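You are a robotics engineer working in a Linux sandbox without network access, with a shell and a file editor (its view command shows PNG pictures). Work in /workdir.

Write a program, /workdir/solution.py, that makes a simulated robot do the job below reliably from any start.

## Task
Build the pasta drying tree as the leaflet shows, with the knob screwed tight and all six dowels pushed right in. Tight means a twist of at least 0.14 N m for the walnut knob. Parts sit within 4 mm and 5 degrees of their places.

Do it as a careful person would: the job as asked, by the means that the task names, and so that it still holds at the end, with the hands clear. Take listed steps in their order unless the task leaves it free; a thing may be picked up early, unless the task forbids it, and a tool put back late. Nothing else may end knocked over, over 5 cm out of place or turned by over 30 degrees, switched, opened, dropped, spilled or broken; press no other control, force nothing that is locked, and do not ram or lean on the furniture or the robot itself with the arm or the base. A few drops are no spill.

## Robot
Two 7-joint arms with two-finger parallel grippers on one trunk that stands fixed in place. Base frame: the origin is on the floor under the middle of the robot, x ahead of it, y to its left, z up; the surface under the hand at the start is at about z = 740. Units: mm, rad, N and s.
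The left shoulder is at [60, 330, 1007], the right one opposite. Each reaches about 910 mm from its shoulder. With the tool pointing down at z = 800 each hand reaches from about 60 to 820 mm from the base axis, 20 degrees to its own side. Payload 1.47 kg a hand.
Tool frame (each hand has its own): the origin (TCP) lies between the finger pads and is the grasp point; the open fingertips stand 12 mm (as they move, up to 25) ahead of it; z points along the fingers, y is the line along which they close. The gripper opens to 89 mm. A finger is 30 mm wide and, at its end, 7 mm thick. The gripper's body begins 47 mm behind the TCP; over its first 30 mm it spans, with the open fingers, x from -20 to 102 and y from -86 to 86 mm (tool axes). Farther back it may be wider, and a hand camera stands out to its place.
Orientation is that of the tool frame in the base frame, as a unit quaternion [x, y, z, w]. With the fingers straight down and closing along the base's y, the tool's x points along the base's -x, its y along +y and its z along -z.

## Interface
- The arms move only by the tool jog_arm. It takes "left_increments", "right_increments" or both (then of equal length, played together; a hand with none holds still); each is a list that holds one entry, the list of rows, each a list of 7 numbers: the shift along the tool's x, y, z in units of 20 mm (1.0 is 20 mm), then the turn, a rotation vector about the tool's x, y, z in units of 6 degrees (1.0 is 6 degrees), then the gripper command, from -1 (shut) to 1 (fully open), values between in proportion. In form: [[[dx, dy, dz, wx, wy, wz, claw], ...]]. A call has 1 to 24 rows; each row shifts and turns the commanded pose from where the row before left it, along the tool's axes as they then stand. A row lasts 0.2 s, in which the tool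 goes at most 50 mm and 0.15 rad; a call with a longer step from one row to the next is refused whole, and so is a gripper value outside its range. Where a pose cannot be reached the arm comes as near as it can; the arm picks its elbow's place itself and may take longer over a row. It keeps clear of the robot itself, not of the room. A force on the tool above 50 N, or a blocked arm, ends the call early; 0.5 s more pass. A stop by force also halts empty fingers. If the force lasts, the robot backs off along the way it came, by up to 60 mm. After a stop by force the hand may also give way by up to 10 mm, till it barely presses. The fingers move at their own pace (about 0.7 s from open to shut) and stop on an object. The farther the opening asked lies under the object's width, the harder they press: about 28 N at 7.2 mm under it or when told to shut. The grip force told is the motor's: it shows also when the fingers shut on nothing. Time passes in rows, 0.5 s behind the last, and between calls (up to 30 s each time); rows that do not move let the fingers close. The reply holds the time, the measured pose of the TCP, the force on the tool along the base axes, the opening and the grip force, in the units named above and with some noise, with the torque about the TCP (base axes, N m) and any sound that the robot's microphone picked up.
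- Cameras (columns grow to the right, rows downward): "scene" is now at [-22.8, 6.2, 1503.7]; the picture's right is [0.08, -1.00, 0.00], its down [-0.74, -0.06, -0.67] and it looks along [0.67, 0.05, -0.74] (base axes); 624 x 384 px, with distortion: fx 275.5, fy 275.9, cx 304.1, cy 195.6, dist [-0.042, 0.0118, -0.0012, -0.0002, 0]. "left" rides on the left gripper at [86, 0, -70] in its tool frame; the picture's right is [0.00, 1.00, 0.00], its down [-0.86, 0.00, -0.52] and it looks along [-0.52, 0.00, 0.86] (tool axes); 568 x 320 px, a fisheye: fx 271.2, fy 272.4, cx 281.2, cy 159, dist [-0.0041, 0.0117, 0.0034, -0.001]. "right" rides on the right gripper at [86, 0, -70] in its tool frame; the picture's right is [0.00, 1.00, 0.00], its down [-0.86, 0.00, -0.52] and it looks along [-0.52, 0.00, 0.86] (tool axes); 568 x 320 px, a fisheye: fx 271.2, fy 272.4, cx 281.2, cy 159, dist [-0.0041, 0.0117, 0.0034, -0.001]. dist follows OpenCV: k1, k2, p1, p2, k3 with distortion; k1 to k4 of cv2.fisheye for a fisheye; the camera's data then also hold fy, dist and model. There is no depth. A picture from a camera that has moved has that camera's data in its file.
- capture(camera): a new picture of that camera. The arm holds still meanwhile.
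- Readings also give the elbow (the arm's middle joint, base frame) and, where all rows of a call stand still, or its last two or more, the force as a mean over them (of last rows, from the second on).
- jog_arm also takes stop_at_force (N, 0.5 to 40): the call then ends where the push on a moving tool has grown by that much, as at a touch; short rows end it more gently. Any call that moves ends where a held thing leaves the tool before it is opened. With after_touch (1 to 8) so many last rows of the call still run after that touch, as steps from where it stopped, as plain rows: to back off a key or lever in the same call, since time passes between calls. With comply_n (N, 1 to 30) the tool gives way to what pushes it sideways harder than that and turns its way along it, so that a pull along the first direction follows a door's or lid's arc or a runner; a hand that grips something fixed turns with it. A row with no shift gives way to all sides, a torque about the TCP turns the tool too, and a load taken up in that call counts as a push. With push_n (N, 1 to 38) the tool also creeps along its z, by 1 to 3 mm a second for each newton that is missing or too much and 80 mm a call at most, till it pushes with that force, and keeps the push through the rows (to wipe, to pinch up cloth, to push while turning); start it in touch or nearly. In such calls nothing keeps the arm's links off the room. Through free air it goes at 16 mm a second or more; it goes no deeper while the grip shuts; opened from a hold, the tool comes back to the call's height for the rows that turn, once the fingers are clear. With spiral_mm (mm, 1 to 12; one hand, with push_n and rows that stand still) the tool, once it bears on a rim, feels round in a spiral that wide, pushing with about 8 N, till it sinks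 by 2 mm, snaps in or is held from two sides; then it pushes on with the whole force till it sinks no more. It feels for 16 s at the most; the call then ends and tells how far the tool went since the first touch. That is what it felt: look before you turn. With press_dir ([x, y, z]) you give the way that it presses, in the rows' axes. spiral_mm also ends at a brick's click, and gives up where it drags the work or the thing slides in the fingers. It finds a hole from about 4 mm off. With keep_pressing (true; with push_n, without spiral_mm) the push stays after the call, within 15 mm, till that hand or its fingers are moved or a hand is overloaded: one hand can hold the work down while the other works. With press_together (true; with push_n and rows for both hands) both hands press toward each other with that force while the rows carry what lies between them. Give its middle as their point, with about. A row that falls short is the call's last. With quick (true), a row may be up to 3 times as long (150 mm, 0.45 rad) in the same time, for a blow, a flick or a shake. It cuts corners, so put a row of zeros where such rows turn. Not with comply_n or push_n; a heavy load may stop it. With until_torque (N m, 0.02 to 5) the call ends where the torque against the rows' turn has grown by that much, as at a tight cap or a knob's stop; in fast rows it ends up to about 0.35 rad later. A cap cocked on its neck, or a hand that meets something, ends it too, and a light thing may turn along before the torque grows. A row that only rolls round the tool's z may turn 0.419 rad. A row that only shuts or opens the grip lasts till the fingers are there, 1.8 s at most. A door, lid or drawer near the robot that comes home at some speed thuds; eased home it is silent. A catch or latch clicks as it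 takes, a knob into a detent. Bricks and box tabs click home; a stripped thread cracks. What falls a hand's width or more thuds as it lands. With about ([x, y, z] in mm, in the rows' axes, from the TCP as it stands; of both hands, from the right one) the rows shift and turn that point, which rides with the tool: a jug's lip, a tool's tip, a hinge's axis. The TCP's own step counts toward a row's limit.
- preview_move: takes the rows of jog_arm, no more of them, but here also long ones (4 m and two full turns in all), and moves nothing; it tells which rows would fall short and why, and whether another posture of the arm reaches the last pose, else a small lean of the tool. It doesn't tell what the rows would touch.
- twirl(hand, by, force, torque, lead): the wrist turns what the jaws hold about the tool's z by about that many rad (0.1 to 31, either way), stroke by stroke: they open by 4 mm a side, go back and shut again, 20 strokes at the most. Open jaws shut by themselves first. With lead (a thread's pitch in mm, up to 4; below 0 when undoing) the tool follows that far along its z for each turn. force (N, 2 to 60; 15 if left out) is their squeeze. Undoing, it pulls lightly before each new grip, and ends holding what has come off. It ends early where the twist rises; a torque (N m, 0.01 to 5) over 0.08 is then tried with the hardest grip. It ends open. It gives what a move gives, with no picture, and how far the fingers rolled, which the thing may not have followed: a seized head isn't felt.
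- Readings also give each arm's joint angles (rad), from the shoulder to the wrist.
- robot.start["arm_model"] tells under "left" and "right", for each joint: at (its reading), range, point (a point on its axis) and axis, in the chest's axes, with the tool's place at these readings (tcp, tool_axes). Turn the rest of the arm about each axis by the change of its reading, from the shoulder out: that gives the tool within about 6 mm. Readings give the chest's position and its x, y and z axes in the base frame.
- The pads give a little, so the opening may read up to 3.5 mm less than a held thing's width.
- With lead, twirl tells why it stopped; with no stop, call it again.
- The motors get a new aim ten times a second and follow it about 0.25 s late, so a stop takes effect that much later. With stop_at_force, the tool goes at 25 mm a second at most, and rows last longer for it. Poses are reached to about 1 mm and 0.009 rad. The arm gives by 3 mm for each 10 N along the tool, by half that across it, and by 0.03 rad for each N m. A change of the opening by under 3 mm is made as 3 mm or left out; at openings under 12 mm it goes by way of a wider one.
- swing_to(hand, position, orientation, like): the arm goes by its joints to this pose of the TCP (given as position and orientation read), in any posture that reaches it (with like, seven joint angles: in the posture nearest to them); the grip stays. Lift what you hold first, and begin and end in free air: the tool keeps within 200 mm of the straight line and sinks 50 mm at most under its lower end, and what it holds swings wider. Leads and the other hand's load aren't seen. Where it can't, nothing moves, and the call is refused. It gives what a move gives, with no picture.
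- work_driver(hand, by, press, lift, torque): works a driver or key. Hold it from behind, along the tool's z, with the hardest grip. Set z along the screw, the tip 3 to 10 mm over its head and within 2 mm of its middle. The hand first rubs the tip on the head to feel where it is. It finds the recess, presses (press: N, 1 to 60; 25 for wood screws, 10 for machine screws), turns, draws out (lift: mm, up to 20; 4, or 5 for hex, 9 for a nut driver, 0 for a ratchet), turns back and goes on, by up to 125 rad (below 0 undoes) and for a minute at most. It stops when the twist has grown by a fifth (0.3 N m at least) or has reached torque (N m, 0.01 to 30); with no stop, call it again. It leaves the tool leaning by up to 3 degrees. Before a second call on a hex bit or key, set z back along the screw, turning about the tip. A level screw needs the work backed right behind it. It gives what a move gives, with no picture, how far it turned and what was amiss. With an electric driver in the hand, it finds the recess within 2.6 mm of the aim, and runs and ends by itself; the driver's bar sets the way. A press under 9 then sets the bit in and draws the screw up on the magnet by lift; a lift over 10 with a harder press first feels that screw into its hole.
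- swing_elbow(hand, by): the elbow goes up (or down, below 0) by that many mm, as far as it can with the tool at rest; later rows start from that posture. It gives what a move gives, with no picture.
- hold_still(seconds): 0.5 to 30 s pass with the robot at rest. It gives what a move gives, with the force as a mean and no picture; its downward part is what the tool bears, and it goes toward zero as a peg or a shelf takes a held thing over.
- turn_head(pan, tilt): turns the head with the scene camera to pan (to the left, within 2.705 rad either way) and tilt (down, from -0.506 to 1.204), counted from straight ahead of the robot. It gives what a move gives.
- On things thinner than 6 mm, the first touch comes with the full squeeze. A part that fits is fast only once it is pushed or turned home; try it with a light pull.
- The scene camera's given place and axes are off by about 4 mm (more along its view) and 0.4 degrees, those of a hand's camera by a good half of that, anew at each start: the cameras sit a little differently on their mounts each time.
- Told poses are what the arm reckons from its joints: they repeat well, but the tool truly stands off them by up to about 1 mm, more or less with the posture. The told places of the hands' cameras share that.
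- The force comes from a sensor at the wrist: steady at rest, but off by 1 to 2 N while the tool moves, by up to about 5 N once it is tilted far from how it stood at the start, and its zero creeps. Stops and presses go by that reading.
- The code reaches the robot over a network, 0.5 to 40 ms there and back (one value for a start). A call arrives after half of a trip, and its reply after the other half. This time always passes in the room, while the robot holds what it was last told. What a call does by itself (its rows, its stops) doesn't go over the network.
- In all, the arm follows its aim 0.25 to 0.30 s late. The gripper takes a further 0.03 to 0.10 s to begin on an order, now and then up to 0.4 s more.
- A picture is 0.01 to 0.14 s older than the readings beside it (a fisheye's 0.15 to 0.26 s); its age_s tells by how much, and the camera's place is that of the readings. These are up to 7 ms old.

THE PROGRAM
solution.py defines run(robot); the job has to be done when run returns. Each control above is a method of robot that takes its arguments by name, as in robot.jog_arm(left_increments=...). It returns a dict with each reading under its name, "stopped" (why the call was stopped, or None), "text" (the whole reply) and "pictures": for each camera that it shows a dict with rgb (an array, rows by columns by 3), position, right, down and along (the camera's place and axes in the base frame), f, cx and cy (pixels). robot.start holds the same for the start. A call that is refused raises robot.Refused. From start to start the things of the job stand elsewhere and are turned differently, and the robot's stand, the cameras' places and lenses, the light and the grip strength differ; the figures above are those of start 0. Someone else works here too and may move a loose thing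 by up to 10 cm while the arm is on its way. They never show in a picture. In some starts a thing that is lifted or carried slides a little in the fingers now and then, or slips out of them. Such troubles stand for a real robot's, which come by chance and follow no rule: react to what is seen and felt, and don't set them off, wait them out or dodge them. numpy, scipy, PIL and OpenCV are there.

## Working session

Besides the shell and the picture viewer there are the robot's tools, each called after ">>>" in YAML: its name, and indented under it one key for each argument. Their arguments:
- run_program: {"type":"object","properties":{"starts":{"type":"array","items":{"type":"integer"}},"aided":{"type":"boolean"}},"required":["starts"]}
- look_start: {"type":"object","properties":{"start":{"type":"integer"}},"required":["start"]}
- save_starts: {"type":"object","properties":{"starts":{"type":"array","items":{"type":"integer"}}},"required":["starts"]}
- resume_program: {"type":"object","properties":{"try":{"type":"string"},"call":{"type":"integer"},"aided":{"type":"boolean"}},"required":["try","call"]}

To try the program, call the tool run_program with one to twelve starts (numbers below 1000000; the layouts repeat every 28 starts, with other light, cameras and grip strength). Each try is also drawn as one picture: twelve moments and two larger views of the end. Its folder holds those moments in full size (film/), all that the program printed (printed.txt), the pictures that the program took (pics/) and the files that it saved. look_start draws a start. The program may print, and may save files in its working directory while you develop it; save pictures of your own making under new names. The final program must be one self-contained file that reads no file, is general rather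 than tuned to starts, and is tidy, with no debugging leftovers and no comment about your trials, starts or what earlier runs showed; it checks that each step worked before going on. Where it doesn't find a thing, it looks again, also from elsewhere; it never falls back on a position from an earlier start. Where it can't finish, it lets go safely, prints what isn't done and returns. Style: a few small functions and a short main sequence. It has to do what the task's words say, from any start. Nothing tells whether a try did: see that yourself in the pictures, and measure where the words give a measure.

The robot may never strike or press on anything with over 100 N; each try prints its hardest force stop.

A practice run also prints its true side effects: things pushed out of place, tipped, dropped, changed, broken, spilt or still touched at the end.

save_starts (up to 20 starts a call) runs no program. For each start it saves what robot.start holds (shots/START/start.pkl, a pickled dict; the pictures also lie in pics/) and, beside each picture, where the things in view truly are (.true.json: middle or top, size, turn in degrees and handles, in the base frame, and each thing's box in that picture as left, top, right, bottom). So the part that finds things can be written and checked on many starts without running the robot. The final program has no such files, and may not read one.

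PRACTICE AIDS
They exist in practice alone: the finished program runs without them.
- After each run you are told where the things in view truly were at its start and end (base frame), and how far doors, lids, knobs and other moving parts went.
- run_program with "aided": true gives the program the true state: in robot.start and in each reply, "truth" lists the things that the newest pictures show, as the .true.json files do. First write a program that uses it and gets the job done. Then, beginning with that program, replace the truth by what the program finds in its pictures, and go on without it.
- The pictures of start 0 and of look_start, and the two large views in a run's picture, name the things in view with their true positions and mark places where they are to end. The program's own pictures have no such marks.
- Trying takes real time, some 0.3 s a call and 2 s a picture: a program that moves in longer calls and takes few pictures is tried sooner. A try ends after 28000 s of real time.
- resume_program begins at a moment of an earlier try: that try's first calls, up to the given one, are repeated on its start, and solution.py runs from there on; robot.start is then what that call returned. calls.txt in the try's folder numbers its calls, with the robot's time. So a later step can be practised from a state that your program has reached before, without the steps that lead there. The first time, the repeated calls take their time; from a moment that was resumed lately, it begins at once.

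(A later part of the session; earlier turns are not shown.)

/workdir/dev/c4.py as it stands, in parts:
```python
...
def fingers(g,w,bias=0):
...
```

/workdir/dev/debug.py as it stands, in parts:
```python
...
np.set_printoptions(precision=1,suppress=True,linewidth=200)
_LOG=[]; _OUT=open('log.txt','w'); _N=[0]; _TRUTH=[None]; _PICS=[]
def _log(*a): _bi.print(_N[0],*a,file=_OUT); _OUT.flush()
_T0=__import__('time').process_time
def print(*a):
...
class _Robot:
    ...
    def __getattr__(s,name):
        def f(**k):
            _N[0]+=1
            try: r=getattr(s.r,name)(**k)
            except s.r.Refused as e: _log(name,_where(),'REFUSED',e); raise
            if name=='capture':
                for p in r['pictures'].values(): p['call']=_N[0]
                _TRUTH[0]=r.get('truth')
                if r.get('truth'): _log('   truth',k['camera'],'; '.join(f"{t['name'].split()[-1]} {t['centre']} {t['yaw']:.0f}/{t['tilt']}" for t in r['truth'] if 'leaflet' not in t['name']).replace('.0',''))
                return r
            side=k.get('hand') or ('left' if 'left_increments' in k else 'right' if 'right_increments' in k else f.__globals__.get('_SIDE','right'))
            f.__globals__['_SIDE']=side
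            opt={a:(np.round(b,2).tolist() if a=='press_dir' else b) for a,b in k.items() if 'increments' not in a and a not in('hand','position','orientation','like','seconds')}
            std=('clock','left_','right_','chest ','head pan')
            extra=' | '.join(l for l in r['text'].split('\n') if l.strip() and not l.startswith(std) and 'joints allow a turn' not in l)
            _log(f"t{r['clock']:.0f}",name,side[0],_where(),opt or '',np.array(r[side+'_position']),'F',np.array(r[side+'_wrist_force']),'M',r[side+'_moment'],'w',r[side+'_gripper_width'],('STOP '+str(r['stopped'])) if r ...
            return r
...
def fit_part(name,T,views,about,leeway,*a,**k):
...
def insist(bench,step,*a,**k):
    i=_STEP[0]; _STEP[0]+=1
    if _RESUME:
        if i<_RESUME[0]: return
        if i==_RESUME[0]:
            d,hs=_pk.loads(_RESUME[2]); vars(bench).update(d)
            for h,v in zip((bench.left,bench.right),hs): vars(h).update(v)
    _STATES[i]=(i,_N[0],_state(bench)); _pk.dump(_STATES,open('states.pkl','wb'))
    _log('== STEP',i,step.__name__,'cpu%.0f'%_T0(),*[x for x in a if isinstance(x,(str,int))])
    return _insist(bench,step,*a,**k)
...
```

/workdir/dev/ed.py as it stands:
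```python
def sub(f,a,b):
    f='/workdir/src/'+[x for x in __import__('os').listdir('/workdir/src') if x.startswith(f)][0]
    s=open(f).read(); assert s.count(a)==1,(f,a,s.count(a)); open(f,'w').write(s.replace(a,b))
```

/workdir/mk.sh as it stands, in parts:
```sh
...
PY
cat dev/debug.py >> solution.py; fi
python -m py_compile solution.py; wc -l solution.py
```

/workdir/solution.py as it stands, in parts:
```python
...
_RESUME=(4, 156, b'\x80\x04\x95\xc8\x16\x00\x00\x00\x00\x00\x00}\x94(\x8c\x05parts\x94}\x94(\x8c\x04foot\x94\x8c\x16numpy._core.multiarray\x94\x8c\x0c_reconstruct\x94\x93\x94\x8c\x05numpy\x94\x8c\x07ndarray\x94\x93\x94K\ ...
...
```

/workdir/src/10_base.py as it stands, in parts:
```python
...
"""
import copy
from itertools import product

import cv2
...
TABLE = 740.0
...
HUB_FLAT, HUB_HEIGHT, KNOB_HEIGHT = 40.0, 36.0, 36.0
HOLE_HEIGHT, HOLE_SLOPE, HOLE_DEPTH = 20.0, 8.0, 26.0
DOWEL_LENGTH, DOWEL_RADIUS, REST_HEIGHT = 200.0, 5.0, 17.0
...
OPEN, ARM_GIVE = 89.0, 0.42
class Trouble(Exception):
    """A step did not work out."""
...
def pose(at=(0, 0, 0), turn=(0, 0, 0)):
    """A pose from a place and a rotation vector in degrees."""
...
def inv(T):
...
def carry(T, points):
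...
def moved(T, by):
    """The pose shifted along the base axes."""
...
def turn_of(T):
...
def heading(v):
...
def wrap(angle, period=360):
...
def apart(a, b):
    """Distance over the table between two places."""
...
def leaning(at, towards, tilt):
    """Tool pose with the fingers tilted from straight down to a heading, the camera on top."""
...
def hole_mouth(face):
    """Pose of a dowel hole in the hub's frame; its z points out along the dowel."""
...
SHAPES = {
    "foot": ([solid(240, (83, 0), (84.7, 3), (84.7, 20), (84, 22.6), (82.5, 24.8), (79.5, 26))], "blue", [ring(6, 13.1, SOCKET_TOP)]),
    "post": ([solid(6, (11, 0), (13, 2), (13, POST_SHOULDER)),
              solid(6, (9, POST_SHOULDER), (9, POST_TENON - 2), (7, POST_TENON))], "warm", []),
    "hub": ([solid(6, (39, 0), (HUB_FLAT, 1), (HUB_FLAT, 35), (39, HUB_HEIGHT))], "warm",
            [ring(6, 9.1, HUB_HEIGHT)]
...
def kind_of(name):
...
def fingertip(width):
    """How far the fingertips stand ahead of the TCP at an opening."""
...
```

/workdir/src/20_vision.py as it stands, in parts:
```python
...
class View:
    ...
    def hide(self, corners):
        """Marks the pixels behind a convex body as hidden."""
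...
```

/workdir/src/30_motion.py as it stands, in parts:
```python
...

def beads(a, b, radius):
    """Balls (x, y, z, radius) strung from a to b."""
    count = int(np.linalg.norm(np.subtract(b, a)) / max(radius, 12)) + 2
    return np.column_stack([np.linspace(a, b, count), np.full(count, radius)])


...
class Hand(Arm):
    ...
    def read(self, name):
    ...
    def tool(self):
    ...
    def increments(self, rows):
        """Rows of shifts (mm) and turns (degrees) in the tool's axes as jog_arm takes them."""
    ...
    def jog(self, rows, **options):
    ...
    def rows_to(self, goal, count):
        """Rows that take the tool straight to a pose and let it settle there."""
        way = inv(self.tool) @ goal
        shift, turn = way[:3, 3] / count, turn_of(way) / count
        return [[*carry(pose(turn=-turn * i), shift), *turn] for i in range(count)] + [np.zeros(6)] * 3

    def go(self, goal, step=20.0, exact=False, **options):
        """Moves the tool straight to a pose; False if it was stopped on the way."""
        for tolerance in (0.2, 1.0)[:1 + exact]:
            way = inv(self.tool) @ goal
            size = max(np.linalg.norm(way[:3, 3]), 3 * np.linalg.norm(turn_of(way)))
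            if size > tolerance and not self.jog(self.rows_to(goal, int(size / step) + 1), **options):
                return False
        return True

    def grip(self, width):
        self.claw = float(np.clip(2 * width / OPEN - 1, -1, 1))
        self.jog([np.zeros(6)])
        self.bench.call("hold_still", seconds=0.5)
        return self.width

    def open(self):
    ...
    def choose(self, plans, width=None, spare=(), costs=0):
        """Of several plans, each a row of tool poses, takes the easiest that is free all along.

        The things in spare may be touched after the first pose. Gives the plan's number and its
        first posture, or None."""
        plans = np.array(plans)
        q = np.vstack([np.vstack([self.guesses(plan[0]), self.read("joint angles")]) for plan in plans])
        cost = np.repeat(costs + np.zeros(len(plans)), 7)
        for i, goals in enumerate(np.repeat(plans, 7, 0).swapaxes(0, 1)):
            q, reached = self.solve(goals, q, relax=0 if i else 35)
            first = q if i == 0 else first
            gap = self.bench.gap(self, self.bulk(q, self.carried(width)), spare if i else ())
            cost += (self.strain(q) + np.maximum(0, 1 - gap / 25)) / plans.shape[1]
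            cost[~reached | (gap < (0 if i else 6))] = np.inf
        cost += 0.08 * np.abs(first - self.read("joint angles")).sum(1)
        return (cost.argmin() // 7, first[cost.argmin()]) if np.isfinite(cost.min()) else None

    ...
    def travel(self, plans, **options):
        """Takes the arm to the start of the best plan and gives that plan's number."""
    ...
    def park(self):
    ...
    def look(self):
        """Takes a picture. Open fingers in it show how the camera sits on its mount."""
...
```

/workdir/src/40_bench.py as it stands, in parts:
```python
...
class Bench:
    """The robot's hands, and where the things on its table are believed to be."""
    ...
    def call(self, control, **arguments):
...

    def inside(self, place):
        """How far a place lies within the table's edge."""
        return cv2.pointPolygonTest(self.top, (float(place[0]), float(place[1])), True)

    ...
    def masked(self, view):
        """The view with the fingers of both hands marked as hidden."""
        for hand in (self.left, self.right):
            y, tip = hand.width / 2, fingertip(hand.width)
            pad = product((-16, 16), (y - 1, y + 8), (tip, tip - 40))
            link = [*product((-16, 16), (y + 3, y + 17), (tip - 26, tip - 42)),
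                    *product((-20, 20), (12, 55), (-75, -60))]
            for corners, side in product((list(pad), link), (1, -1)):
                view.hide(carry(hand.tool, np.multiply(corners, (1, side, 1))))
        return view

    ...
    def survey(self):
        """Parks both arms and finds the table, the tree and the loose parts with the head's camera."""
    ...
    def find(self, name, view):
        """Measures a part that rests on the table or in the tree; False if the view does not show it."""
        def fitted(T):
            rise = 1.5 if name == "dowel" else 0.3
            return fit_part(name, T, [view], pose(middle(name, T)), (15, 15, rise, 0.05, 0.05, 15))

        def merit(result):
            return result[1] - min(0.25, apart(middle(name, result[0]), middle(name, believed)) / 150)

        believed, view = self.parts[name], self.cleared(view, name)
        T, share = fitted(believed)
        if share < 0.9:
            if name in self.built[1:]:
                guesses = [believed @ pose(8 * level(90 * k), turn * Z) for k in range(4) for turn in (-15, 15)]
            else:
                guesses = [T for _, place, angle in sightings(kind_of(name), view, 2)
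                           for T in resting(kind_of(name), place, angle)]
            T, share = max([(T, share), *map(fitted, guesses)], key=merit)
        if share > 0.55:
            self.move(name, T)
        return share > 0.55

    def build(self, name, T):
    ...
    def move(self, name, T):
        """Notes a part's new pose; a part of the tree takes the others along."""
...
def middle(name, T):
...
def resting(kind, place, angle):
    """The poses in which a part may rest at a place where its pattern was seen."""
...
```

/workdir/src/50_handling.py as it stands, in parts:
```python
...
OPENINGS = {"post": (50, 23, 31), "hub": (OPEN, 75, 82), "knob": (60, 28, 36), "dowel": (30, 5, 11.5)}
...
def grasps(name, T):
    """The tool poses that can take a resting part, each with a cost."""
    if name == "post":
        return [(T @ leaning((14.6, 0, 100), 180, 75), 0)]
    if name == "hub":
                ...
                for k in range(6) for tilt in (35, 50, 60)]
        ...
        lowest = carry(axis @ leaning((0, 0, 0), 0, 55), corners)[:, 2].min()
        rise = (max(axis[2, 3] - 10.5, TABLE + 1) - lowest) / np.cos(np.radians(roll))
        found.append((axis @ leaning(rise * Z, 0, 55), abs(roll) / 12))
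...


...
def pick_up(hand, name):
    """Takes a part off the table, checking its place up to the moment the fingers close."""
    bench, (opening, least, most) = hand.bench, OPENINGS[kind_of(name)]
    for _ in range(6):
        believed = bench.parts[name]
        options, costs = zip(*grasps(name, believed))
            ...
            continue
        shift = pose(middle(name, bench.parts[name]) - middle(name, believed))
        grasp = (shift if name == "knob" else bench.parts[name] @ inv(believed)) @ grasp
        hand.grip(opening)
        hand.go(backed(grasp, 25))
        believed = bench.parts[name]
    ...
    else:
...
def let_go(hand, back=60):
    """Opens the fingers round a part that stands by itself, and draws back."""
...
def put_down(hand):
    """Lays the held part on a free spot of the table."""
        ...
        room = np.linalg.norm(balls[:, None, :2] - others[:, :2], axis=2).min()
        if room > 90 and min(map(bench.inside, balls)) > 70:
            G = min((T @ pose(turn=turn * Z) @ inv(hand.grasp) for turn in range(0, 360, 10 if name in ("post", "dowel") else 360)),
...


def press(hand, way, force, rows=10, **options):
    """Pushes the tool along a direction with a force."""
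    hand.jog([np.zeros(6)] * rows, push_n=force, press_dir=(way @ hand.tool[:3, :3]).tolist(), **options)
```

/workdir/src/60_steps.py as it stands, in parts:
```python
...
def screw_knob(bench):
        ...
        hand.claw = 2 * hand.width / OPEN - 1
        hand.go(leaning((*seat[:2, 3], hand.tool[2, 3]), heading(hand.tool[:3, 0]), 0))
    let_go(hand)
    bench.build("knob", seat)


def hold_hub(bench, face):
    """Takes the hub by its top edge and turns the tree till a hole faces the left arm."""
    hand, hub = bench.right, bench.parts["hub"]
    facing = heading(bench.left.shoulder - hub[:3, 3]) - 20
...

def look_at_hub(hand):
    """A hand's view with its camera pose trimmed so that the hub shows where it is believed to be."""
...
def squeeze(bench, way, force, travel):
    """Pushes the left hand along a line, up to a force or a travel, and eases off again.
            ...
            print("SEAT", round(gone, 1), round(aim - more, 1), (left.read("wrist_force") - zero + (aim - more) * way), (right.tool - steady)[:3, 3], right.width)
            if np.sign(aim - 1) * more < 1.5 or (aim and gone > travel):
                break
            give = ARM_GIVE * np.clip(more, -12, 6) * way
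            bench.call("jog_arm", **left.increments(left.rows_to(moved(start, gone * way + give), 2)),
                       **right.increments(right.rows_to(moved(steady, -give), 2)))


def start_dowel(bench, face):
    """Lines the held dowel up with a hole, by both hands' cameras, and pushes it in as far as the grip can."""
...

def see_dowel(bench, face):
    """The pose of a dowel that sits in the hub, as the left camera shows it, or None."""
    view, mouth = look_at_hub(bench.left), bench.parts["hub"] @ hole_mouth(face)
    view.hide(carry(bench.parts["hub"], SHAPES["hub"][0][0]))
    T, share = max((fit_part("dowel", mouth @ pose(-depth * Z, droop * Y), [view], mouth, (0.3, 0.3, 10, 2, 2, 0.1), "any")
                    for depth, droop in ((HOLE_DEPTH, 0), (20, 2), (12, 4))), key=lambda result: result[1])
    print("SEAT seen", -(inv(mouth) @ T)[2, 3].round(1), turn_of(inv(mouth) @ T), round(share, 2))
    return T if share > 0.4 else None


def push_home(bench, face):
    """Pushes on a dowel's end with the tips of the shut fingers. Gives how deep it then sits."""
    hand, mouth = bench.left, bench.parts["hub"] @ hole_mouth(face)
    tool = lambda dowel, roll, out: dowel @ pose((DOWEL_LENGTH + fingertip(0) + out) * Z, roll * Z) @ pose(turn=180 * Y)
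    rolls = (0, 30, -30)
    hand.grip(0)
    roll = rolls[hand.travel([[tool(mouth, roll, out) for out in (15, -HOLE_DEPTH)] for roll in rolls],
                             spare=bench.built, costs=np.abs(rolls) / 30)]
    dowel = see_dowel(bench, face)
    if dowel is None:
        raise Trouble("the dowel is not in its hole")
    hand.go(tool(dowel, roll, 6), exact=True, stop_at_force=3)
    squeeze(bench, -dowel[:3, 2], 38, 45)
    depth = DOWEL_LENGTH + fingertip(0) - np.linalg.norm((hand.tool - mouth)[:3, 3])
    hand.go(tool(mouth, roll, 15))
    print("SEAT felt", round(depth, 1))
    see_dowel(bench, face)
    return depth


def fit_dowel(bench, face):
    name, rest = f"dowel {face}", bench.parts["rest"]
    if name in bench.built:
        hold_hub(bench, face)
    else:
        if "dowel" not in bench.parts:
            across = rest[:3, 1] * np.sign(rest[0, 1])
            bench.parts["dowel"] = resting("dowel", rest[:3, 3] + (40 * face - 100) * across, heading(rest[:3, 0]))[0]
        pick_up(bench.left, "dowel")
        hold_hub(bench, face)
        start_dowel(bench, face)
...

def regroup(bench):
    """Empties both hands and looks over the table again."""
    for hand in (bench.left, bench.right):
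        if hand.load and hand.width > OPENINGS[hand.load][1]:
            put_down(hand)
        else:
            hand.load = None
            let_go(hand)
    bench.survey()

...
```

View /workdir/dev/a.png

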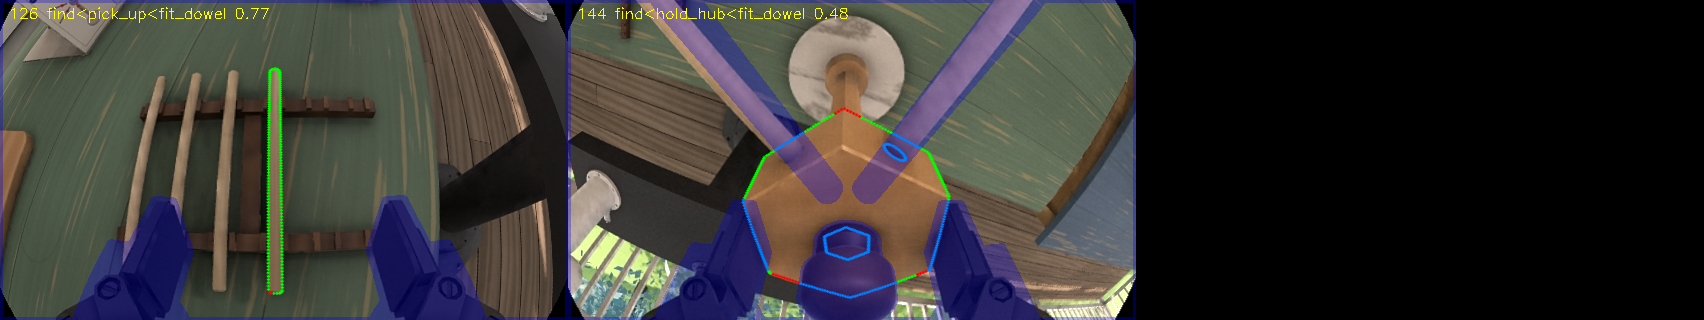

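```bash
cd /workdir && python - <<'EOF'
import sys; sys.path.insert(0,'dev')
from ed import sub
s=open('src/60_steps.py').read()
a=s.index('def hold_hub'); b=s.index('def look_at_hub')
s=s[:a]+'''def hold_hub(bench, headings, turn=0):
    """Takes the hub by its top edge, the camera at one of these headings, with room for a turn."""
    hand, hub = bench.right, bench.parts["hub"]
    grips = [leaning((HUB_HEIGHT + 6) * Z, towards, 0) for towards in headings]
    hand.open()
    grip = grips[hand.travel([[hub @ G @ pose(-50 * Z), hub @ G, hub @ pose(turn=turn * Z) @ G] for G in grips],
                             spare=bench.built)]
    if not bench.find("hub", hand.look()):
        raise Trouble("the hub is not where it was")
    grip = bench.parts["hub"] @ grip
    if not (hand.go(grip @ pose(-10 * Z), exact=True, stop_at_force=6)
            and hand.go(grip, stop_at_force=6) and 76 < hand.grip(0) < 83):
        raise Trouble("the fingers missed the hub")


def release_hub(bench):
    bench.right.grip(OPEN)
    bench.right.go(moved(bench.right.tool, 50 * Z))


def turn_tree(bench, face):
    """Turns the tree on the table till a hole faces the left arm; any hole may be the first."""
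    hand, hub = bench.right, bench.parts["hub"]
    angle = wrap(heading(bench.left.shoulder - hub[:3, 3]) - 20 - heading(hub[:3, 0]) - 60 * face)
    if "dowel 0" not in bench.built:
        bench.parts["hub"] = hub @ pose(turn=(angle - wrap(angle, 60)) * Z)
        angle = wrap(angle, 60)
    if abs(angle) > 10:
        slack = 7 * np.sign(angle)
        hold_hub(bench, range(30, 390, 60), angle + slack)
        start = hand.tool
        hand.go(start @ pose(turn=-(angle + slack) * Z), step=12)
        hand.jog([(0, 0, 0, 0, 0, slack / 2)] * 2 + [np.zeros(6)] * 3)
        bench.move("hub", hand.tool @ inv(start) @ bench.parts["hub"])
        release_hub(bench)


'''+s[b:]
a=s.index('def see_dowel'); b=s.index('def regroup')
s=s[:a]+'''def see_dowel(bench, face):
    """Looks down on a dowel in the hub with the left camera and gives its pose."""
    hand, mouth = bench.left, bench.parts["hub"] @ hole_mouth(face)
    hand.open()
    hand.travel([[mouth @ pose((-up, 0, out), 180 * Y) @ pose(turn=-35 * Y)] for up in (90, 110) for out in (150, 170)])
    view = look_at_hub(hand)
    view.hide(carry(bench.parts["hub"], SHAPES["hub"][0][0]))
    T, share = max((fit_part("dowel", mouth @ pose(turn=droop * Y) @ pose(-depth * Z), [view], mouth, (0.3, 0.3, 10, 2, 1, 0.1), "any")
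                    for depth, droop in ((HOLE_DEPTH, 1), (18, 2), (10, 4))), key=lambda result: result[1])
    print("SEAT seen", -(inv(mouth) @ T)[2, 3].round(1), turn_of(inv(mouth) @ T), round(share, 2))
    if share < 0.4:
        raise Trouble("the dowel is not in its hole")
    return T


def push_home(bench, face):
    """Pushes on a dowel's end with the tips of the shut fingers. Gives how deep it then sits."""
    hand, mouth, dowel = bench.left, bench.parts["hub"] @ hole_mouth(face), see_dowel(bench, face)
    ends = [dowel @ pose((DOWEL_LENGTH + fingertip(0)) * Z, roll * Z) @ pose(turn=180 * Y) for roll in (0, 30, -30)]
    hand.grip(0)
    end = ends[hand.travel([[G @ pose(-30 * Z), G @ pose(20 * Z)] for G in ends], spare=bench.built, costs=(0, 1, 1))]
    hand.go(end @ pose(-7 * Z), exact=True, stop_at_force=3)
    squeeze(bench, end[:3, 2], 38, 35)
    depth = DOWEL_LENGTH + fingertip(0) - np.linalg.norm((hand.tool - mouth)[:3, 3])
    hand.go(end @ pose(-30 * Z))
    print("SEAT felt", round(depth, 1))
    return depth


def fit_dowel(bench, face):
    name, rest = f"dowel {face}", bench.parts["rest"]
    turn_tree(bench, face)
    if name not in bench.built:
        if "dowel" not in bench.parts:
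            across = rest[:3, 1] * np.sign(rest[0, 1])
            bench.parts["dowel"] = resting("dowel", rest[:3, 3] + (40 * face - 100) * across, heading(rest[:3, 0]))[0]
        hold_hub(bench, (60 * face + 30, 60 * face - 30))
        pick_up(bench.left, "dowel")
        start_dowel(bench, face)
        del bench.parts["dowel"]
        bench.build(name, bench.parts["hub"] @ hole_mouth(face) @ pose(-HOLE_DEPTH * Z))
        release_hub(bench)
    hold_hub(bench, (60 * face + 90, 60 * face - 90))
    if not any(push_home(bench, face) > HOLE_DEPTH - 3 for _ in range(2)):
        raise Trouble("the dowel does not go home")
    release_hub(bench)


'''+s[b:]
open('src/60_steps.py','w').write(s)
sub('60','''            if np.sign(aim - 1) * more < 1.5 or (aim and gone > travel):
                break
            give = ARM_GIVE * np.clip(more, -12, 6) * way
            bench.call("jog_arm", **left.increments(left.rows_to(moved(start, gone * way + give), 2)),
                       **right.increments(right.rows_to(moved(steady, -give), 2)))
''','''            if np.sign(aim - 1) * more < 1.5 or (aim and gone > travel):
                break
            give = ARM_GIVE * np.clip(more, -12, 6) * way
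            bench.go_both(moved(start, gone * way + give), moved(steady, -give))
    bench.go_both(moved(left.tool, (steady - right.tool)[:3, 3]), steady)
''')
sub('40','''    def inside(self, place):''','''    def go_both(self, left, right):
        """Moves both tools a short way at once."""
        self.call("jog_arm", **self.left.increments(self.left.rows_to(left, 2)),
                  **self.right.increments(self.right.rows_to(right, 2)))

    def inside(self, place):''')
sub('40','min(0.25, apart(middle(name, result[0]), middle(name, believed)) / 150)','min(0.35, apart(middle(name, result[0]), middle(name, believed)) / 100)')
sub('40','rise = 1.5 if name == "dowel" else 0.3','rise = 0.6 if name == "dowel" else 0.3')
sub('50','axis[2, 3] - 10.5','axis[2, 3] - 9.5')
sub('50','''    for _ in range(6):
        believed = bench.parts[name]''','''    if hand.load == name:
        return
    for _ in range(6):
        believed = bench.parts[name]''')
sub('50','''        if room > 90 and min(map(bench.inside, balls)) > 70:''','''        if room > 45 and min(map(bench.inside, balls)) > 50:''')
sub('30','''        plans = np.array(plans)
''','''        plans = np.array(plans)
        if not len(plans):
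            return None
''')
sub('60','''        if hand.load and hand.width > OPENINGS[hand.load][1]:
            put_down(hand)
        else:
            hand.load = None
            let_go(hand)
''','''        if not (hand.load and hand.width > OPENINGS[hand.load][1]):
            hand.load = None
            let_go(hand)
''')
sub('40','''        for hand in (self.left, self.right):
            hand.park()
''','''        names = [name for name in names if name not in (self.left.load, self.right.load)]
        for hand in (self.left, self.right):
            hand.park()
''')
s=open('dev/lt').read().replace('jog_arm . squeeze','jog_arm . go_both'); open('dev/lt','w').write(s)
EOF
./mk.sh 018_start2 4
```

```text
1218 solution.py
resume at call 156
```

>>> resume_program:
  try: "018_start2"
  call: 156
  aided: true

```text
start 2: the program ran to its end; ended at 1484 s after 771 calls; force stops 0; side effects: none; picture: runs/022_start2/film.png
truly, at the start (base frame, mm): marble foot middle [627.0, -56.0, 772.0], turned -87.0 degrees; beech post middle [610.0, -445.0, 753.0], turned 108.0 degrees; six-sided hub middle [760.0, -340.0, 758.0], turned 20.0 degrees; birch dowel middle [499.0, 172.0, 757.0], turned 11.0 degrees; birch dowel middle [538.0, 180.0, 757.0], turned 11.0 degrees; birch dowel middle [577.0, 187.0, 757.0], turned 11.0 degrees; birch dowel middle [618.0, 195.0, 757.0], turned -169.0 degrees; birch dowel middle [656.0, 202.0, 757.0], turned 11.0 degrees; birch dowel middle [695.0, 209.0, 757.0], turned 11.0 degrees; walnut knob middle [748.0, -191.0, 758.0], turned 55.0 degrees; dowel rest middle [598.0, 191.0, 748.0], turned -79.0 degrees
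truly, at the end (base frame, mm): marble foot middle [530.0, -177.0, 772.0], turned 0.0 degrees; beech post middle [530.0, -177.0, 922.0], turned 59.0 degrees; six-sided hub middle [530.0, -177.0, 1052.0], turned 177.0 degrees; birch dowel middle [417.0, -171.0, 1062.0], turned 115.0 degrees; birch dowel middle [469.0, -273.0, 1063.0], turned 180.0 degrees; birch dowel middle [476.0, -78.0, 1064.0], turned 62.0 degrees; birch dowel middle [644.0, -183.0, 1062.0], turned 57.0 degrees; birch dowel middle [582.0, -278.0, 1062.0], turned -124.0 degrees; birch dowel middle [591.0, -81.0, 1062.0], turned -3.0 degrees; walnut knob middle [530.0, -177.0, 1088.0], turned 115.0 degrees
410 Setback: the dowel is not where it was
803 Setback: the left hand cannot get there
```

```bash
cd /workdir; grep "== STEP\|SEAT [a-z]\|Setback" runs/022_start2/log.txt | cut -c1-70 | tr '\n' '|'; echo; grep "FIT.*hub find" runs/022_start2/log.txt | awk '{print $1,$7}' | sort -k1,1n -k2,2r | awk '$1!=p{printf "%s:%s ",$1,$2}{p=$1}'; echo;  W=600 SKIP=zzz dev/lg 022_start2 404 410 | sed -e 's/foot.*hub//' -e 's/knob[^;]*; //' | cut -c1-215; dev/lt 022_start2 797 803 | grep -v "SEAT [-0-9]"
```

```text
156 == STEP 4 fit_dowel cpu0 0|208 ## SEAT started 7.0|245 ## SEAT seen 26.9 [-1.   0.8 -0. ] 0.97|268 ## SEAT felt 24.2|271 == STEP 5 fit_dowel cpu5 1|319 ## SEAT started 5.9|355 ## SEAT seen 26.7 [-0.1  1.  -0. ] 0.99|377 ## SEAT felt 24.3|380 == STEP 6 fit_dowel cpu9 2|410 ## Setback: the dowel is not where it was|465 ## SEAT started 6.8|509 ## SEAT seen 26.4 [0.3 1.9 0. ] 0.98|534 ## SEAT felt 24.7|537 == STEP 7 fit_dowel cpu21 3|592 ## SEAT started 6.2|628 ## SEAT seen 26.8 [-0.7  0.7 -0. ] 0.97|650 ## SEAT felt 24.2|653 == STEP 8 fit_dowel cpu29 4|707 ## SEAT started 9.0|742 ## SEAT seen 26.2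 [-0.3  1.1 -0. ] 0.98|764 ## SEAT felt 24.1|767 == STEP 9 fit_dowel cpu35 5|803 ## Setback: the left hand cannot get there|854 ## SEAT started 6.2|892 ## SEAT seen 27.2 [-0.5  0.7 -0. ] 0.98|915 ## SEAT felt 24.5|
161:0.85 174:0.85 236:0.86 274:0.84 288:0.84 346:0.85 383:0.83 397:0.81 430:0.82 499:0.83 540:0.82 554:0.84 619:0.84 656:0.82 670:0.83 733:0.83 770:0.82 785:0.81 822:0.81 882:0.83 
407    truth left  [529, -177, 1052] -6/0; dowel [642, -189, 1062] -67/96; dowel [596, -85, 1062] -7/96; dowel [577, 187, 757] 11/90; dowel [617, 194, 757] -169/90; dowel [655, 202, 757] 11/90; dowel [695, 209, 757]
407    FIT 116 dowel find<pick_up<fit_dowel share 0.49 mid [576.3 186.2 757. ] moved [ 3.5  4.7 -0. ] [0.  0.  0.6]
407    FIT 117 dowel find<pick_up<fit_dowel share 0.50 mid [576.3 186.2 757. ] moved [-1.2  3.7 -0. ] [0.  0.  0.6]
407    FIT 118 dowel find<pick_up<fit_dowel share 0.25 mid [578.3 177.2 745.2] moved [ 0.8 -5.3  0.2] [-0.   0.   0.6]
407    FIT 119 dowel find<pick_up<fit_dowel share 0.82 mid [616.2 193.8 756.9] moved [-1.3  3.8 -0.1] [0.  0.  0.7]
407    FIT 120 dowel find<pick_up<fit_dowel share 0.78 mid [618.6 195.1 745.2] moved [1.1 5.1 0.2] [ 0.  -0.   0.7]
410    truth left  [529, -177, 1052] -6/0; dowel [642, -189, 1062] -67/96; dowel [596, -86, 1062] -7/96; dowel [577, 187, 757] 11/90; dowel [617, 194, 757] -169/90; dowel [655, 202, 757] 11/90; dowel [695, 209, 757]
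410    FIT 121 dowel find<pick_up<fit_dowel share 0.48 mid [616.7 193.3 756.8] moved [ 0.5 -0.5 -0. ] [ 0.   0.  -0.1]
410    FIT 122 dowel find<pick_up<fit_dowel share 0.39 mid [616.7 193.3 757. ] moved [-0.8  3.3  0. ] [0.  0.  0.6]
410    FIT 123 dowel find<pick_up<fit_dowel share 0.16 mid [616.8 193.7 745.2] moved [-0.7  3.7  0.2] [-0.  -0.   0.6]
410    FIT 124 dowel find<pick_up<fit_dowel share 0.76 mid [654.8 200.  756.9] moved [-2.7  5.  -0.1] [0.  0.  0.6]
410    FIT 125 dowel find<pick_up<fit_dowel share 0.75 mid [657.2 200.7 745.2] moved [-0.3  5.7  0.2] [ 0.  -0.   0.7]
410 ## Setback: the dowel is not where it was
803    truth left foot [530, -177, 772] 0/0; post [530, -177, 922] 59/0; hub [530, -177, 1052] 178/0; dowel [417, -171, 1062] 115/96; dowel [469, -273, 1063] -179/97; dowel [643, -182, 1063] 55/97; dowel [582, 
803    FIT 307 dowel find<pick_up<fit_dowel share 0.09 mid [381.  -40.3 757. ] moved [-7.3 -3.3  0. ] [-0.   0.  -0.6]
803    FIT 308 dowel find<pick_up<fit_dowel share 0.00 mid [ 868.4 -267.7  757. ] moved [-9.1 -0.2 -0. ] [ 0.   0.  -0.8]
803    FIT 309 dowel find<pick_up<fit_dowel share 0.56 mid [ 895.4 -258.7  745. ] moved [17.9  8.8  0. ] [ 0.   0.  -0.8]
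803    FIT 310 dowel find<pick_up<fit_dowel share 0.34 mid [ 951.6 -384.5  757. ] moved [-3.4  5.5 -0. ] [-0.  -0.   1.3]
803    FIT 311 dowel find<pick_up<fit_dowel share 0.13 mid [ 953.9 -395.9  745. ] moved [-1.1 -5.9  0. ] [-0.  -0.   1.7]
803 ## Setback: the left hand cannot get there
```

View /workdir/runs/022_start2/film.png

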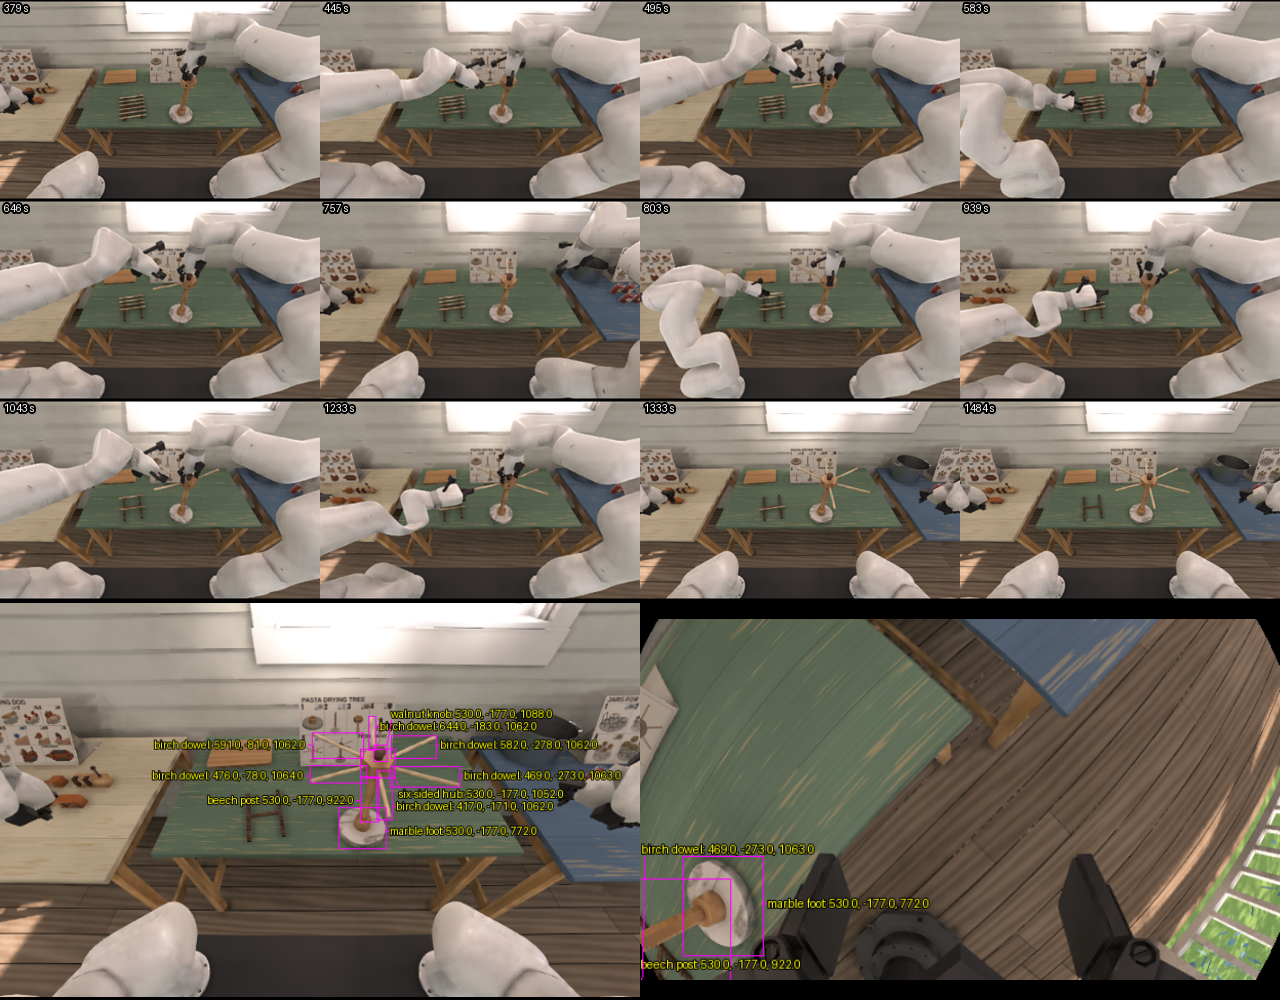

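```bash
cd /workdir && ls -l --time-style=full-iso runs/022_start2 | awk '{print $7,$9}'; ls -l --time-style=full-iso runs/022_start2/pics | awk '{print $7,$9}' | sed -n '2p;$p'; ls runs/022_start2/pics | wc -l; ls -l --time-style=full-iso runs/021_start2 | awk '{print $7,$9}' | head -3; grep -c "swing_to" runs/022_start2/log.txt; grep -c go_both runs/022_start2/log.txt; grep -c hold_still runs/022_start2/log.txt; grep -c "   truth" runs/022_start2/log.txt; du -sh runs; df -h . | tail -1
```

```text
 
00:00:00.000000000 calls.txt
09:29:20.735599045 film
00:00:00.000000000 film.png
09:28:44.939597737 fits.pkl
09:28:44.892010407 log.txt
09:26:56.075940063 pics
09:22:34.287584190 printed.txt
08:47:09.175010313 solution.py
09:20:42.414305875 states.pkl
00:00:00.000000000 197_right.json
00:00:00.000000000 952_left.png
168
 
00:00:00.000000000 calls.txt
08:44:45.555501270 film
128
196
137
84
731M	runs
/dev/vda        252G  2.4G   79G   3% /
```

```bash
cd /workdir && head -c 600 runs/022_start2/calls.txt; echo; cat > dev/tm.py <<'EOF'
import sys,re,collections
t0=None; acc=collections.defaultdict(lambda:[0,0,0])
for l in open(f'/workdir/runs/{sys.argv[1]}/log.txt'):
    m=re.match(r'(\d+) t([\d.]+)(?:/([\d.]+))? (\w+) . (\S*)',l)
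    if not m: continue
    t=float(m[2]); k=m[4]+' '+'<'.join(m[5].split('<')[:int(sys.argv[2]) if len(sys.argv)>2 else 1])
    if t0 is not None: acc[k][0]+=1; acc[k][1]+=t-t0; acc[k][2]+=float(m[3] or 0)
    t0=t
for k,v in sorted(acc.items(),key=lambda kv:-kv[1][1])[:25]: print(f'{k:50s} n={v[0]:4d} sim={v[1]:6.0f} real={v[2]:6.0f}')
EOF
python dev/tm.py 022_start2 2; python dev/tm.py 018_start2 1 | head; for r in runs/018_start2 runs/018_start23; do ls -l --time-style=full-iso $r | awk '{print $7,$9}' | grep "log.txt\|solution\|film$"; done; ps aux --sort=-%cpu | head -4 | cut -c1-150
```

```text
1 1.4 s swing_to
2 3.0 s swing_to
3 4.4 s swing_to
4 5.8 s swing_to
5 7.1 s swing_to
6 8.2 s hold_still
7 9.9 s swing_to
8 11.3 s swing_to
9 13.0 s swing_to
10 14.4 s swing_to
11 15.5 s hold_still
12 16.7 s turn_head
13 16.7 s capture
14 22.2 s swing_to
15 23.6 s swing_to
16 24.7 s hold_still
17 24.7 s capture
18 26.4 s swing_to
19 27.5 s hold_still
20 27.5 s capture
21 28.8 s jog_arm
22 29.8 s hold_still
23 31.5 s jog_arm
24 34.4 s jog_arm
25 34.4 s capture
26 36.8 s jog_arm
27 38.0 s jog_arm
28 39.0 s hold_still
29 39.8 s swing_to
30 40.9 s hold_still
31 40.9 s capture
32 42.1 s jog_arm
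33 4
jog_arm go_both<squeeze                            n= 196 sim=   306 real=     0
jog_arm go<hold_hub                                n=  44 sim=   101 real=     0
swing_to travel<pick_up                            n=  32 sim=    65 real=     0
swing_to travel<hold_hub                           n=  40 sim=    61 real=     0
jog_arm go<start_dowel                             n=  25 sim=    47 real=     0
jog_arm go<pick_up                                 n=  20 sim=    42 real=     0
jog_arm go<release_hub                             n=  18 sim=    34 real=     0
jog_arm go<turn_tree                               n=   6 sim=    29 real=     0
swing_to travel<park                               n=  18 sim=    29 real=     0
jog_arm grip<hold_hub                              n=  20 sim=    28 real=     0
jog_arm grip<pick_up                               n=  12 sim=    27 real=     0
swing_to travel<push_home                          n=  19 sim=    27 real=     0
jog_arm grip<release_hub                           n=  18 sim=    25 real=     0
jog_arm go<let_go                                  n=  10 sim=    24 real=     0
jog_arm go<push_home                               n=  14 sim=    23 real=     0
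hold_still grip<hold_hub                           n=  20 sim=    22 real=     0
hold_still travel<hold_hub                         n=  20 sim=    20 real=     0
swing_to travel<start_dowel                        n=  13 sim=    20 real=     0
jog_arm press<start_dowel                          n=   2 sim=    20 real=     0
hold_still grip<release_hub                        n=  18 sim=    15 real=     0
hold_still grip<open                               n=  13 sim=    14 real=     0
jog_arm grip<open                                  n=  12 sim=    14 real=     0
hold_still travel<pick_up                          n=  14 sim=    14 real=     0
hold_still grip<pick_up                            n=  12 sim=    13 real=     0
jog_arm grip<let_go                                n=  10 sim=    13 real=     0
jog_arm go                                         n=  74 sim=   168 real=     0
twirl screw_knob                                   n=   4 sim=   168 real=     0
swing_to travel                                    n=  97 sim=   153 real=     0
jog_arm grip                                       n=  41 sim=    58 real=     0
jog_arm press                                      n=  13 sim=    44 real=     0
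hold_still travel                                  n=  36 sim=    41 real=     0
hold_still grip                                    n=  41 sim=    39 real=     0
turn_head survey                                   n=   4 sim=     5 real=     0
jog_arm hold_hub                                   n=   2 sim=     4 real=     0
hold_still push_on                                 n=   2 sim=     2 real=     0
07:45:10.271370596 film
07:44:48.363369795 log.txt
07:27:44.244566635 solution.py
07:33:05.407344103 film
07:32:53.731343676 log.txt
07:27:44.842172390 solution.py
USER       PID %CPU %MEM    VSZ   RSS TTY      STAT START   TIME COMMAND
root         1  0.2  0.3  65332 13360 ?        S<Ll 04:58   0:43 /process_api --firecracker-init --addr 0.0.0.0:2024 --max-ws-buffer-size 32768 --bloc
root      4297  0.1  0.0      0     0 ?        I    09:28   0:00 [kdamond.0]
```

```bash
cd /workdir && grep -h "twirl\|SEAT knob" runs/018_start2/log.txt | cut -c1-520; grep -h "twirl" runs/01[1-4]_start2/log.txt | cut -c1-120,150-480 | tail -6
```

```text
146 ## SEAT knob [-0.2 -0.2  5.4]
147 t246 twirl r screw_knob {'by': 10, 'force': 15, 'torque': 0.22, 'lead': 1.0} [ 524.3 -176.1 1106.4] F [-0.5  0.1 -0.1] M [-0.01, -0.09, -0.01] w 49.2  fingers rolled: 10.001 | strokes: 5
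147 ## SEAT knob [-1.7 -0.   3.3]
149 t288 twirl r screw_knob {'by': 10, 'force': 15, 'torque': 0.22, 'lead': 1.0} [ 526.1 -175.2 1105.8] F [-0.3  0.3  0.3] M [-0.04, -0.06, -0.01] w 49.2  fingers rolled: 10.001 | strokes: 5
149 ## SEAT knob [-1.5  0.3  2.7]
151 t329 twirl r screw_knob {'by': 10, 'force': 15, 'torque': 0.22, 'lead': 1.0} [ 526.7 -176.6 1104.3] F [-0.3  0.1  0.4] M [-0.02, -0.06, -0.01] w 50.0  fingers rolled: 10.001 | strokes: 4
151 ## SEAT knob [0.  0.3 1.2]
153 t378 twirl r screw_knob {'by': 10, 'force': 15, 'torque': 0.22, 'lead': 1.0} [ 527. -176. 1103.] F [-0.3  0.   0.1] M [0.0, -0.05, -0.01] w 50.0 STOP the twist at the wrist rose to the torque asked for fingers rolled: 8.081 | strokes: 5 | stopped: the twist at the wrist rose to the torque asked for
153 ## SEAT knob [-0.1 -0.6 -0.1]
134 t257 twirl r screw_knob {'by': 31, 'force': 15, 'torque': 0.2, 'lead': 1.0} [ 548.6 -162.1 1105.3] F [-0.2  0.   0.  fingers rolled: 18.326 | strokes: 7
135 t320 twirl r screw_knob {'by': 31, 'force': 15, 'torque': 0.2, 'lead': 1.0} [ 545.8 -160.6 1104.4] F [-0.1  0.2  0.20.0  fingers rolled: 15.533 | strokes: 6
136 t355 twirl r screw_knob {'by': 31, 'force': 15, 'torque': 0.2, 'lead': 1.0} [ 546.7 -162.2 1104.9] F [-0.5  0.   0.20.0 STOP the twist at the wrist rose to the torque asked for fingers rolled: 4.171 | strokes: 4 | stopped: the twist at the wrist rose to the torque asked for
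```

```bash
cd /workdir && python - <<'EOF'
import sys; sys.path.insert(0,'dev')
from ed import sub
sub('30','''        """Rows that take the tool straight to a pose and let it settle there."""''','''        """Rows that take the tool straight to a pose."""''')
sub('30','''for i in range(count)] + [np.zeros(6)] * 3''','''for i in range(count)]''')
sub('30','''self.rows_to(goal, int(size / step) + 1), **options)''','''self.rows_to(goal, int(size / step) + 1) + STILL * 2, **options)''')
sub('30','''        self.jog([np.zeros(6)])
        self.bench.call("hold_still", seconds=0.5)
        return self.width''','''        self.jog(STILL * 4)
        return self.width''')
sub('30','''def beads(''','''STILL = [np.zeros(6)]


def beads(''')
sub('50','[np.zeros(6)] * rows','STILL * rows')
sub('60','[np.zeros(6)] * 3)','STILL * 2)')
sub('40','self.left.rows_to(left, 2))','self.left.rows_to(left, 1) + STILL)')
sub('40','self.right.rows_to(right, 2))','self.right.rows_to(right, 1) + STILL)')
sub('60','np.clip(more, -12, 6)','np.clip(more, -20, 8)')
sub('60','if np.sign(aim - 1) * more < 1.5 or','if np.sign(aim - 1) * more < 2 or')
sub('40','''            rise = 0.6 if name == "dowel" else 0.3
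''','''            rise = 2 if name == "dowel" else 0.3
''')
sub('40','''                           for T in resting(kind_of(name), place, angle)]
''','''                           for T in resting(kind_of(name), place, angle)
                           if apart(place, middle(name, believed)) < 160]
''')
sub('50','''        rise = (max(axis[2, 3] - 9.5, TABLE + 1) - lowest)''','''        rise = (TABLE + (7.5 if axis[2, 3] > TABLE + 11 else 1) - lowest)''')
sub('50','''        shift = pose(middle(name, bench.parts[name]) - middle(name, believed))
        grasp = (shift if name == "knob" else bench.parts[name] @ inv(believed)) @ grasp
''','''        shift = pose(middle(name, bench.parts[name]) - middle(name, believed))
        height, grasp = grasp[2, 3], (shift if name == "knob" else bench.parts[name] @ inv(believed)) @ grasp
        grasp[2, 3] = height
''')
sub('50','''    if share < 0.4:
        raise Trouble(f"the {name} has shifted''','''    if share < 0.3:
        raise Trouble(f"the {name} has shifted''')
sub('60','''    if "dowel 0" not in bench.built:''','''    if bench.built[-1] == "knob":''')
sub('60','> HOLE_DEPTH - 3 for','> HOLE_DEPTH - 4 for')
sub('60','''        hand.go(leaning((*seat[:2, 3], hand.tool[2, 3]), heading(hand.tool[:3, 0]), 0))
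    let_go(hand)
''','''        hand.go(leaning((*seat[:2, 3], hand.tool[2, 3]), heading(hand.tool[:3, 0]), 0))
    if "torque" not in (reply["stopped"] or "") or height() > 2.5:
        bench.call("twirl", hand="right", by=-31, force=25, lead=-1.0)
        hand.grip(0)
        hand.go(moved(hand.tool, 30 * Z), stop_at_force=8)
        raise Trouble("the knob does not run down its thread")
    let_go(hand)
''')
s=open('src/60_steps.py').read()
a=s.index('def regroup')
s=s[:a]+'''def free_hands(bench):
    """Draws back each hand that carries nothing."""
    for hand in (bench.left, bench.right):
        if not (hand.load and hand.width > OPENINGS[hand.load][1]):
            hand.load = None
            let_go(hand)


def clear_away(bench):
    """Lays down whatever is still held and takes both arms out of the way."""
    for hand in (bench.left, bench.right):
        if hand.load:
            put_down(hand)
        hand.park()


def insist(bench, step, *arguments):
    """Does a step; after a setback it looks over the table and tries again. False if it keeps failing."""
    for attempt in range(4):
        try:
            if attempt:
                bench.survey()
            step(bench, *arguments)
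            return True
        except (Trouble, bench.robot.Refused) as trouble:
            print(f"Setback: {trouble}")
            with suppress(bench.robot.Refused):
                free_hands(bench)
    return False


def run(robot):
    bench = Bench(robot)
    if (insist(bench, Bench.survey) and insist(bench, push_on, "post")
            and insist(bench, push_on, "hub") and insist(bench, screw_knob)):
        missing = [f"dowel {face + 1}" for face in range(6) if not insist(bench, fit_dowel, face)]
    else:
        missing = [name for name in ("post", "hub", "knob", "dowels") if name not in bench.built]
    insist(bench, clear_away)
    print("Not done: " + ", ".join(missing) if missing else "The drying tree is built.")
'''
open('src/60_steps.py','w').write(s)
sub('10','import copy\n','import copy\nfrom contextlib import suppress\n')
s=open('dev/debug.py').read()
s=s.replace("            _N[0]+=1\n","            _N[0]+=1; w0=__import__('time').time()\n")
s=s.replace("""f"t{r['clock']:.0f}",""","""f"t{r['clock']:.0f}/{__import__('time').time()-w0:.1f}",""")
s=s.replace("                _TRUTH[0]=r.get('truth')\n","                _TRUTH[0]=r.get('truth'); _PT[0]+=__import__('time').time()-w0\n")
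s=s.replace("_PICS=[]","_PICS=[]; _PT=[0]").replace("'cpu%.0f'%_T0(),","'cpu%.0f pic%.0f'%(_T0(),_PT[0]),")
s=s.replace("if i<_RESUME[0]: return\n","if i<_RESUME[0]: return True\n")
open('dev/debug.py','w').write(s)
EOF
./mk.sh; grep -h "grip<" runs/022_start2/log.txt | head -6 | cut -c1-150
```

```text
1238 solution.py
157 t383 jog_arm r grip<open<hold_hub<turn_tree<fit_dowel  [ 526.5 -175.9 1205.1] F [-0.4  0.2  0. ] M [-0.03, -0.09, -0.01] w 88.7  
158 t384 hold_still r grip<open<hold_hub<turn_tree<fit_dowel  [ 526.5 -175.9 1205.1] F [-0.4  0.3  0.1] M [-0.04, -0.08, -0.01] w 88.7  
164 t393 jog_arm r grip<hold_hub<turn_tree<fit_dowel  [ 526.6 -175.7 1076.2] F [-0.3 -0.2  0. ] M [0.06, -0.05, 0.0] w 80.0  
165 t394 hold_still r grip<hold_hub<turn_tree<fit_dowel  [ 526.6 -175.7 1076.2] F [-0.4 -0.2  0. ] M [0.06, -0.07, 0.0] w 80.0  
168 t399 jog_arm r grip<release_hub<turn_tree<fit_dowel  [ 526.3 -176.  1075.4] F [-0.4  0.1  0.2] M [-0.01, -0.07, 0.0] w 88.7  
169 t400 hold_still r grip<release_hub<turn_tree<fit_dowel  [ 526.4 -176.  1075.3] F [-0.4  0.1  0. ] M [-0.02, -0.07, 0.01] w 88.7  
```

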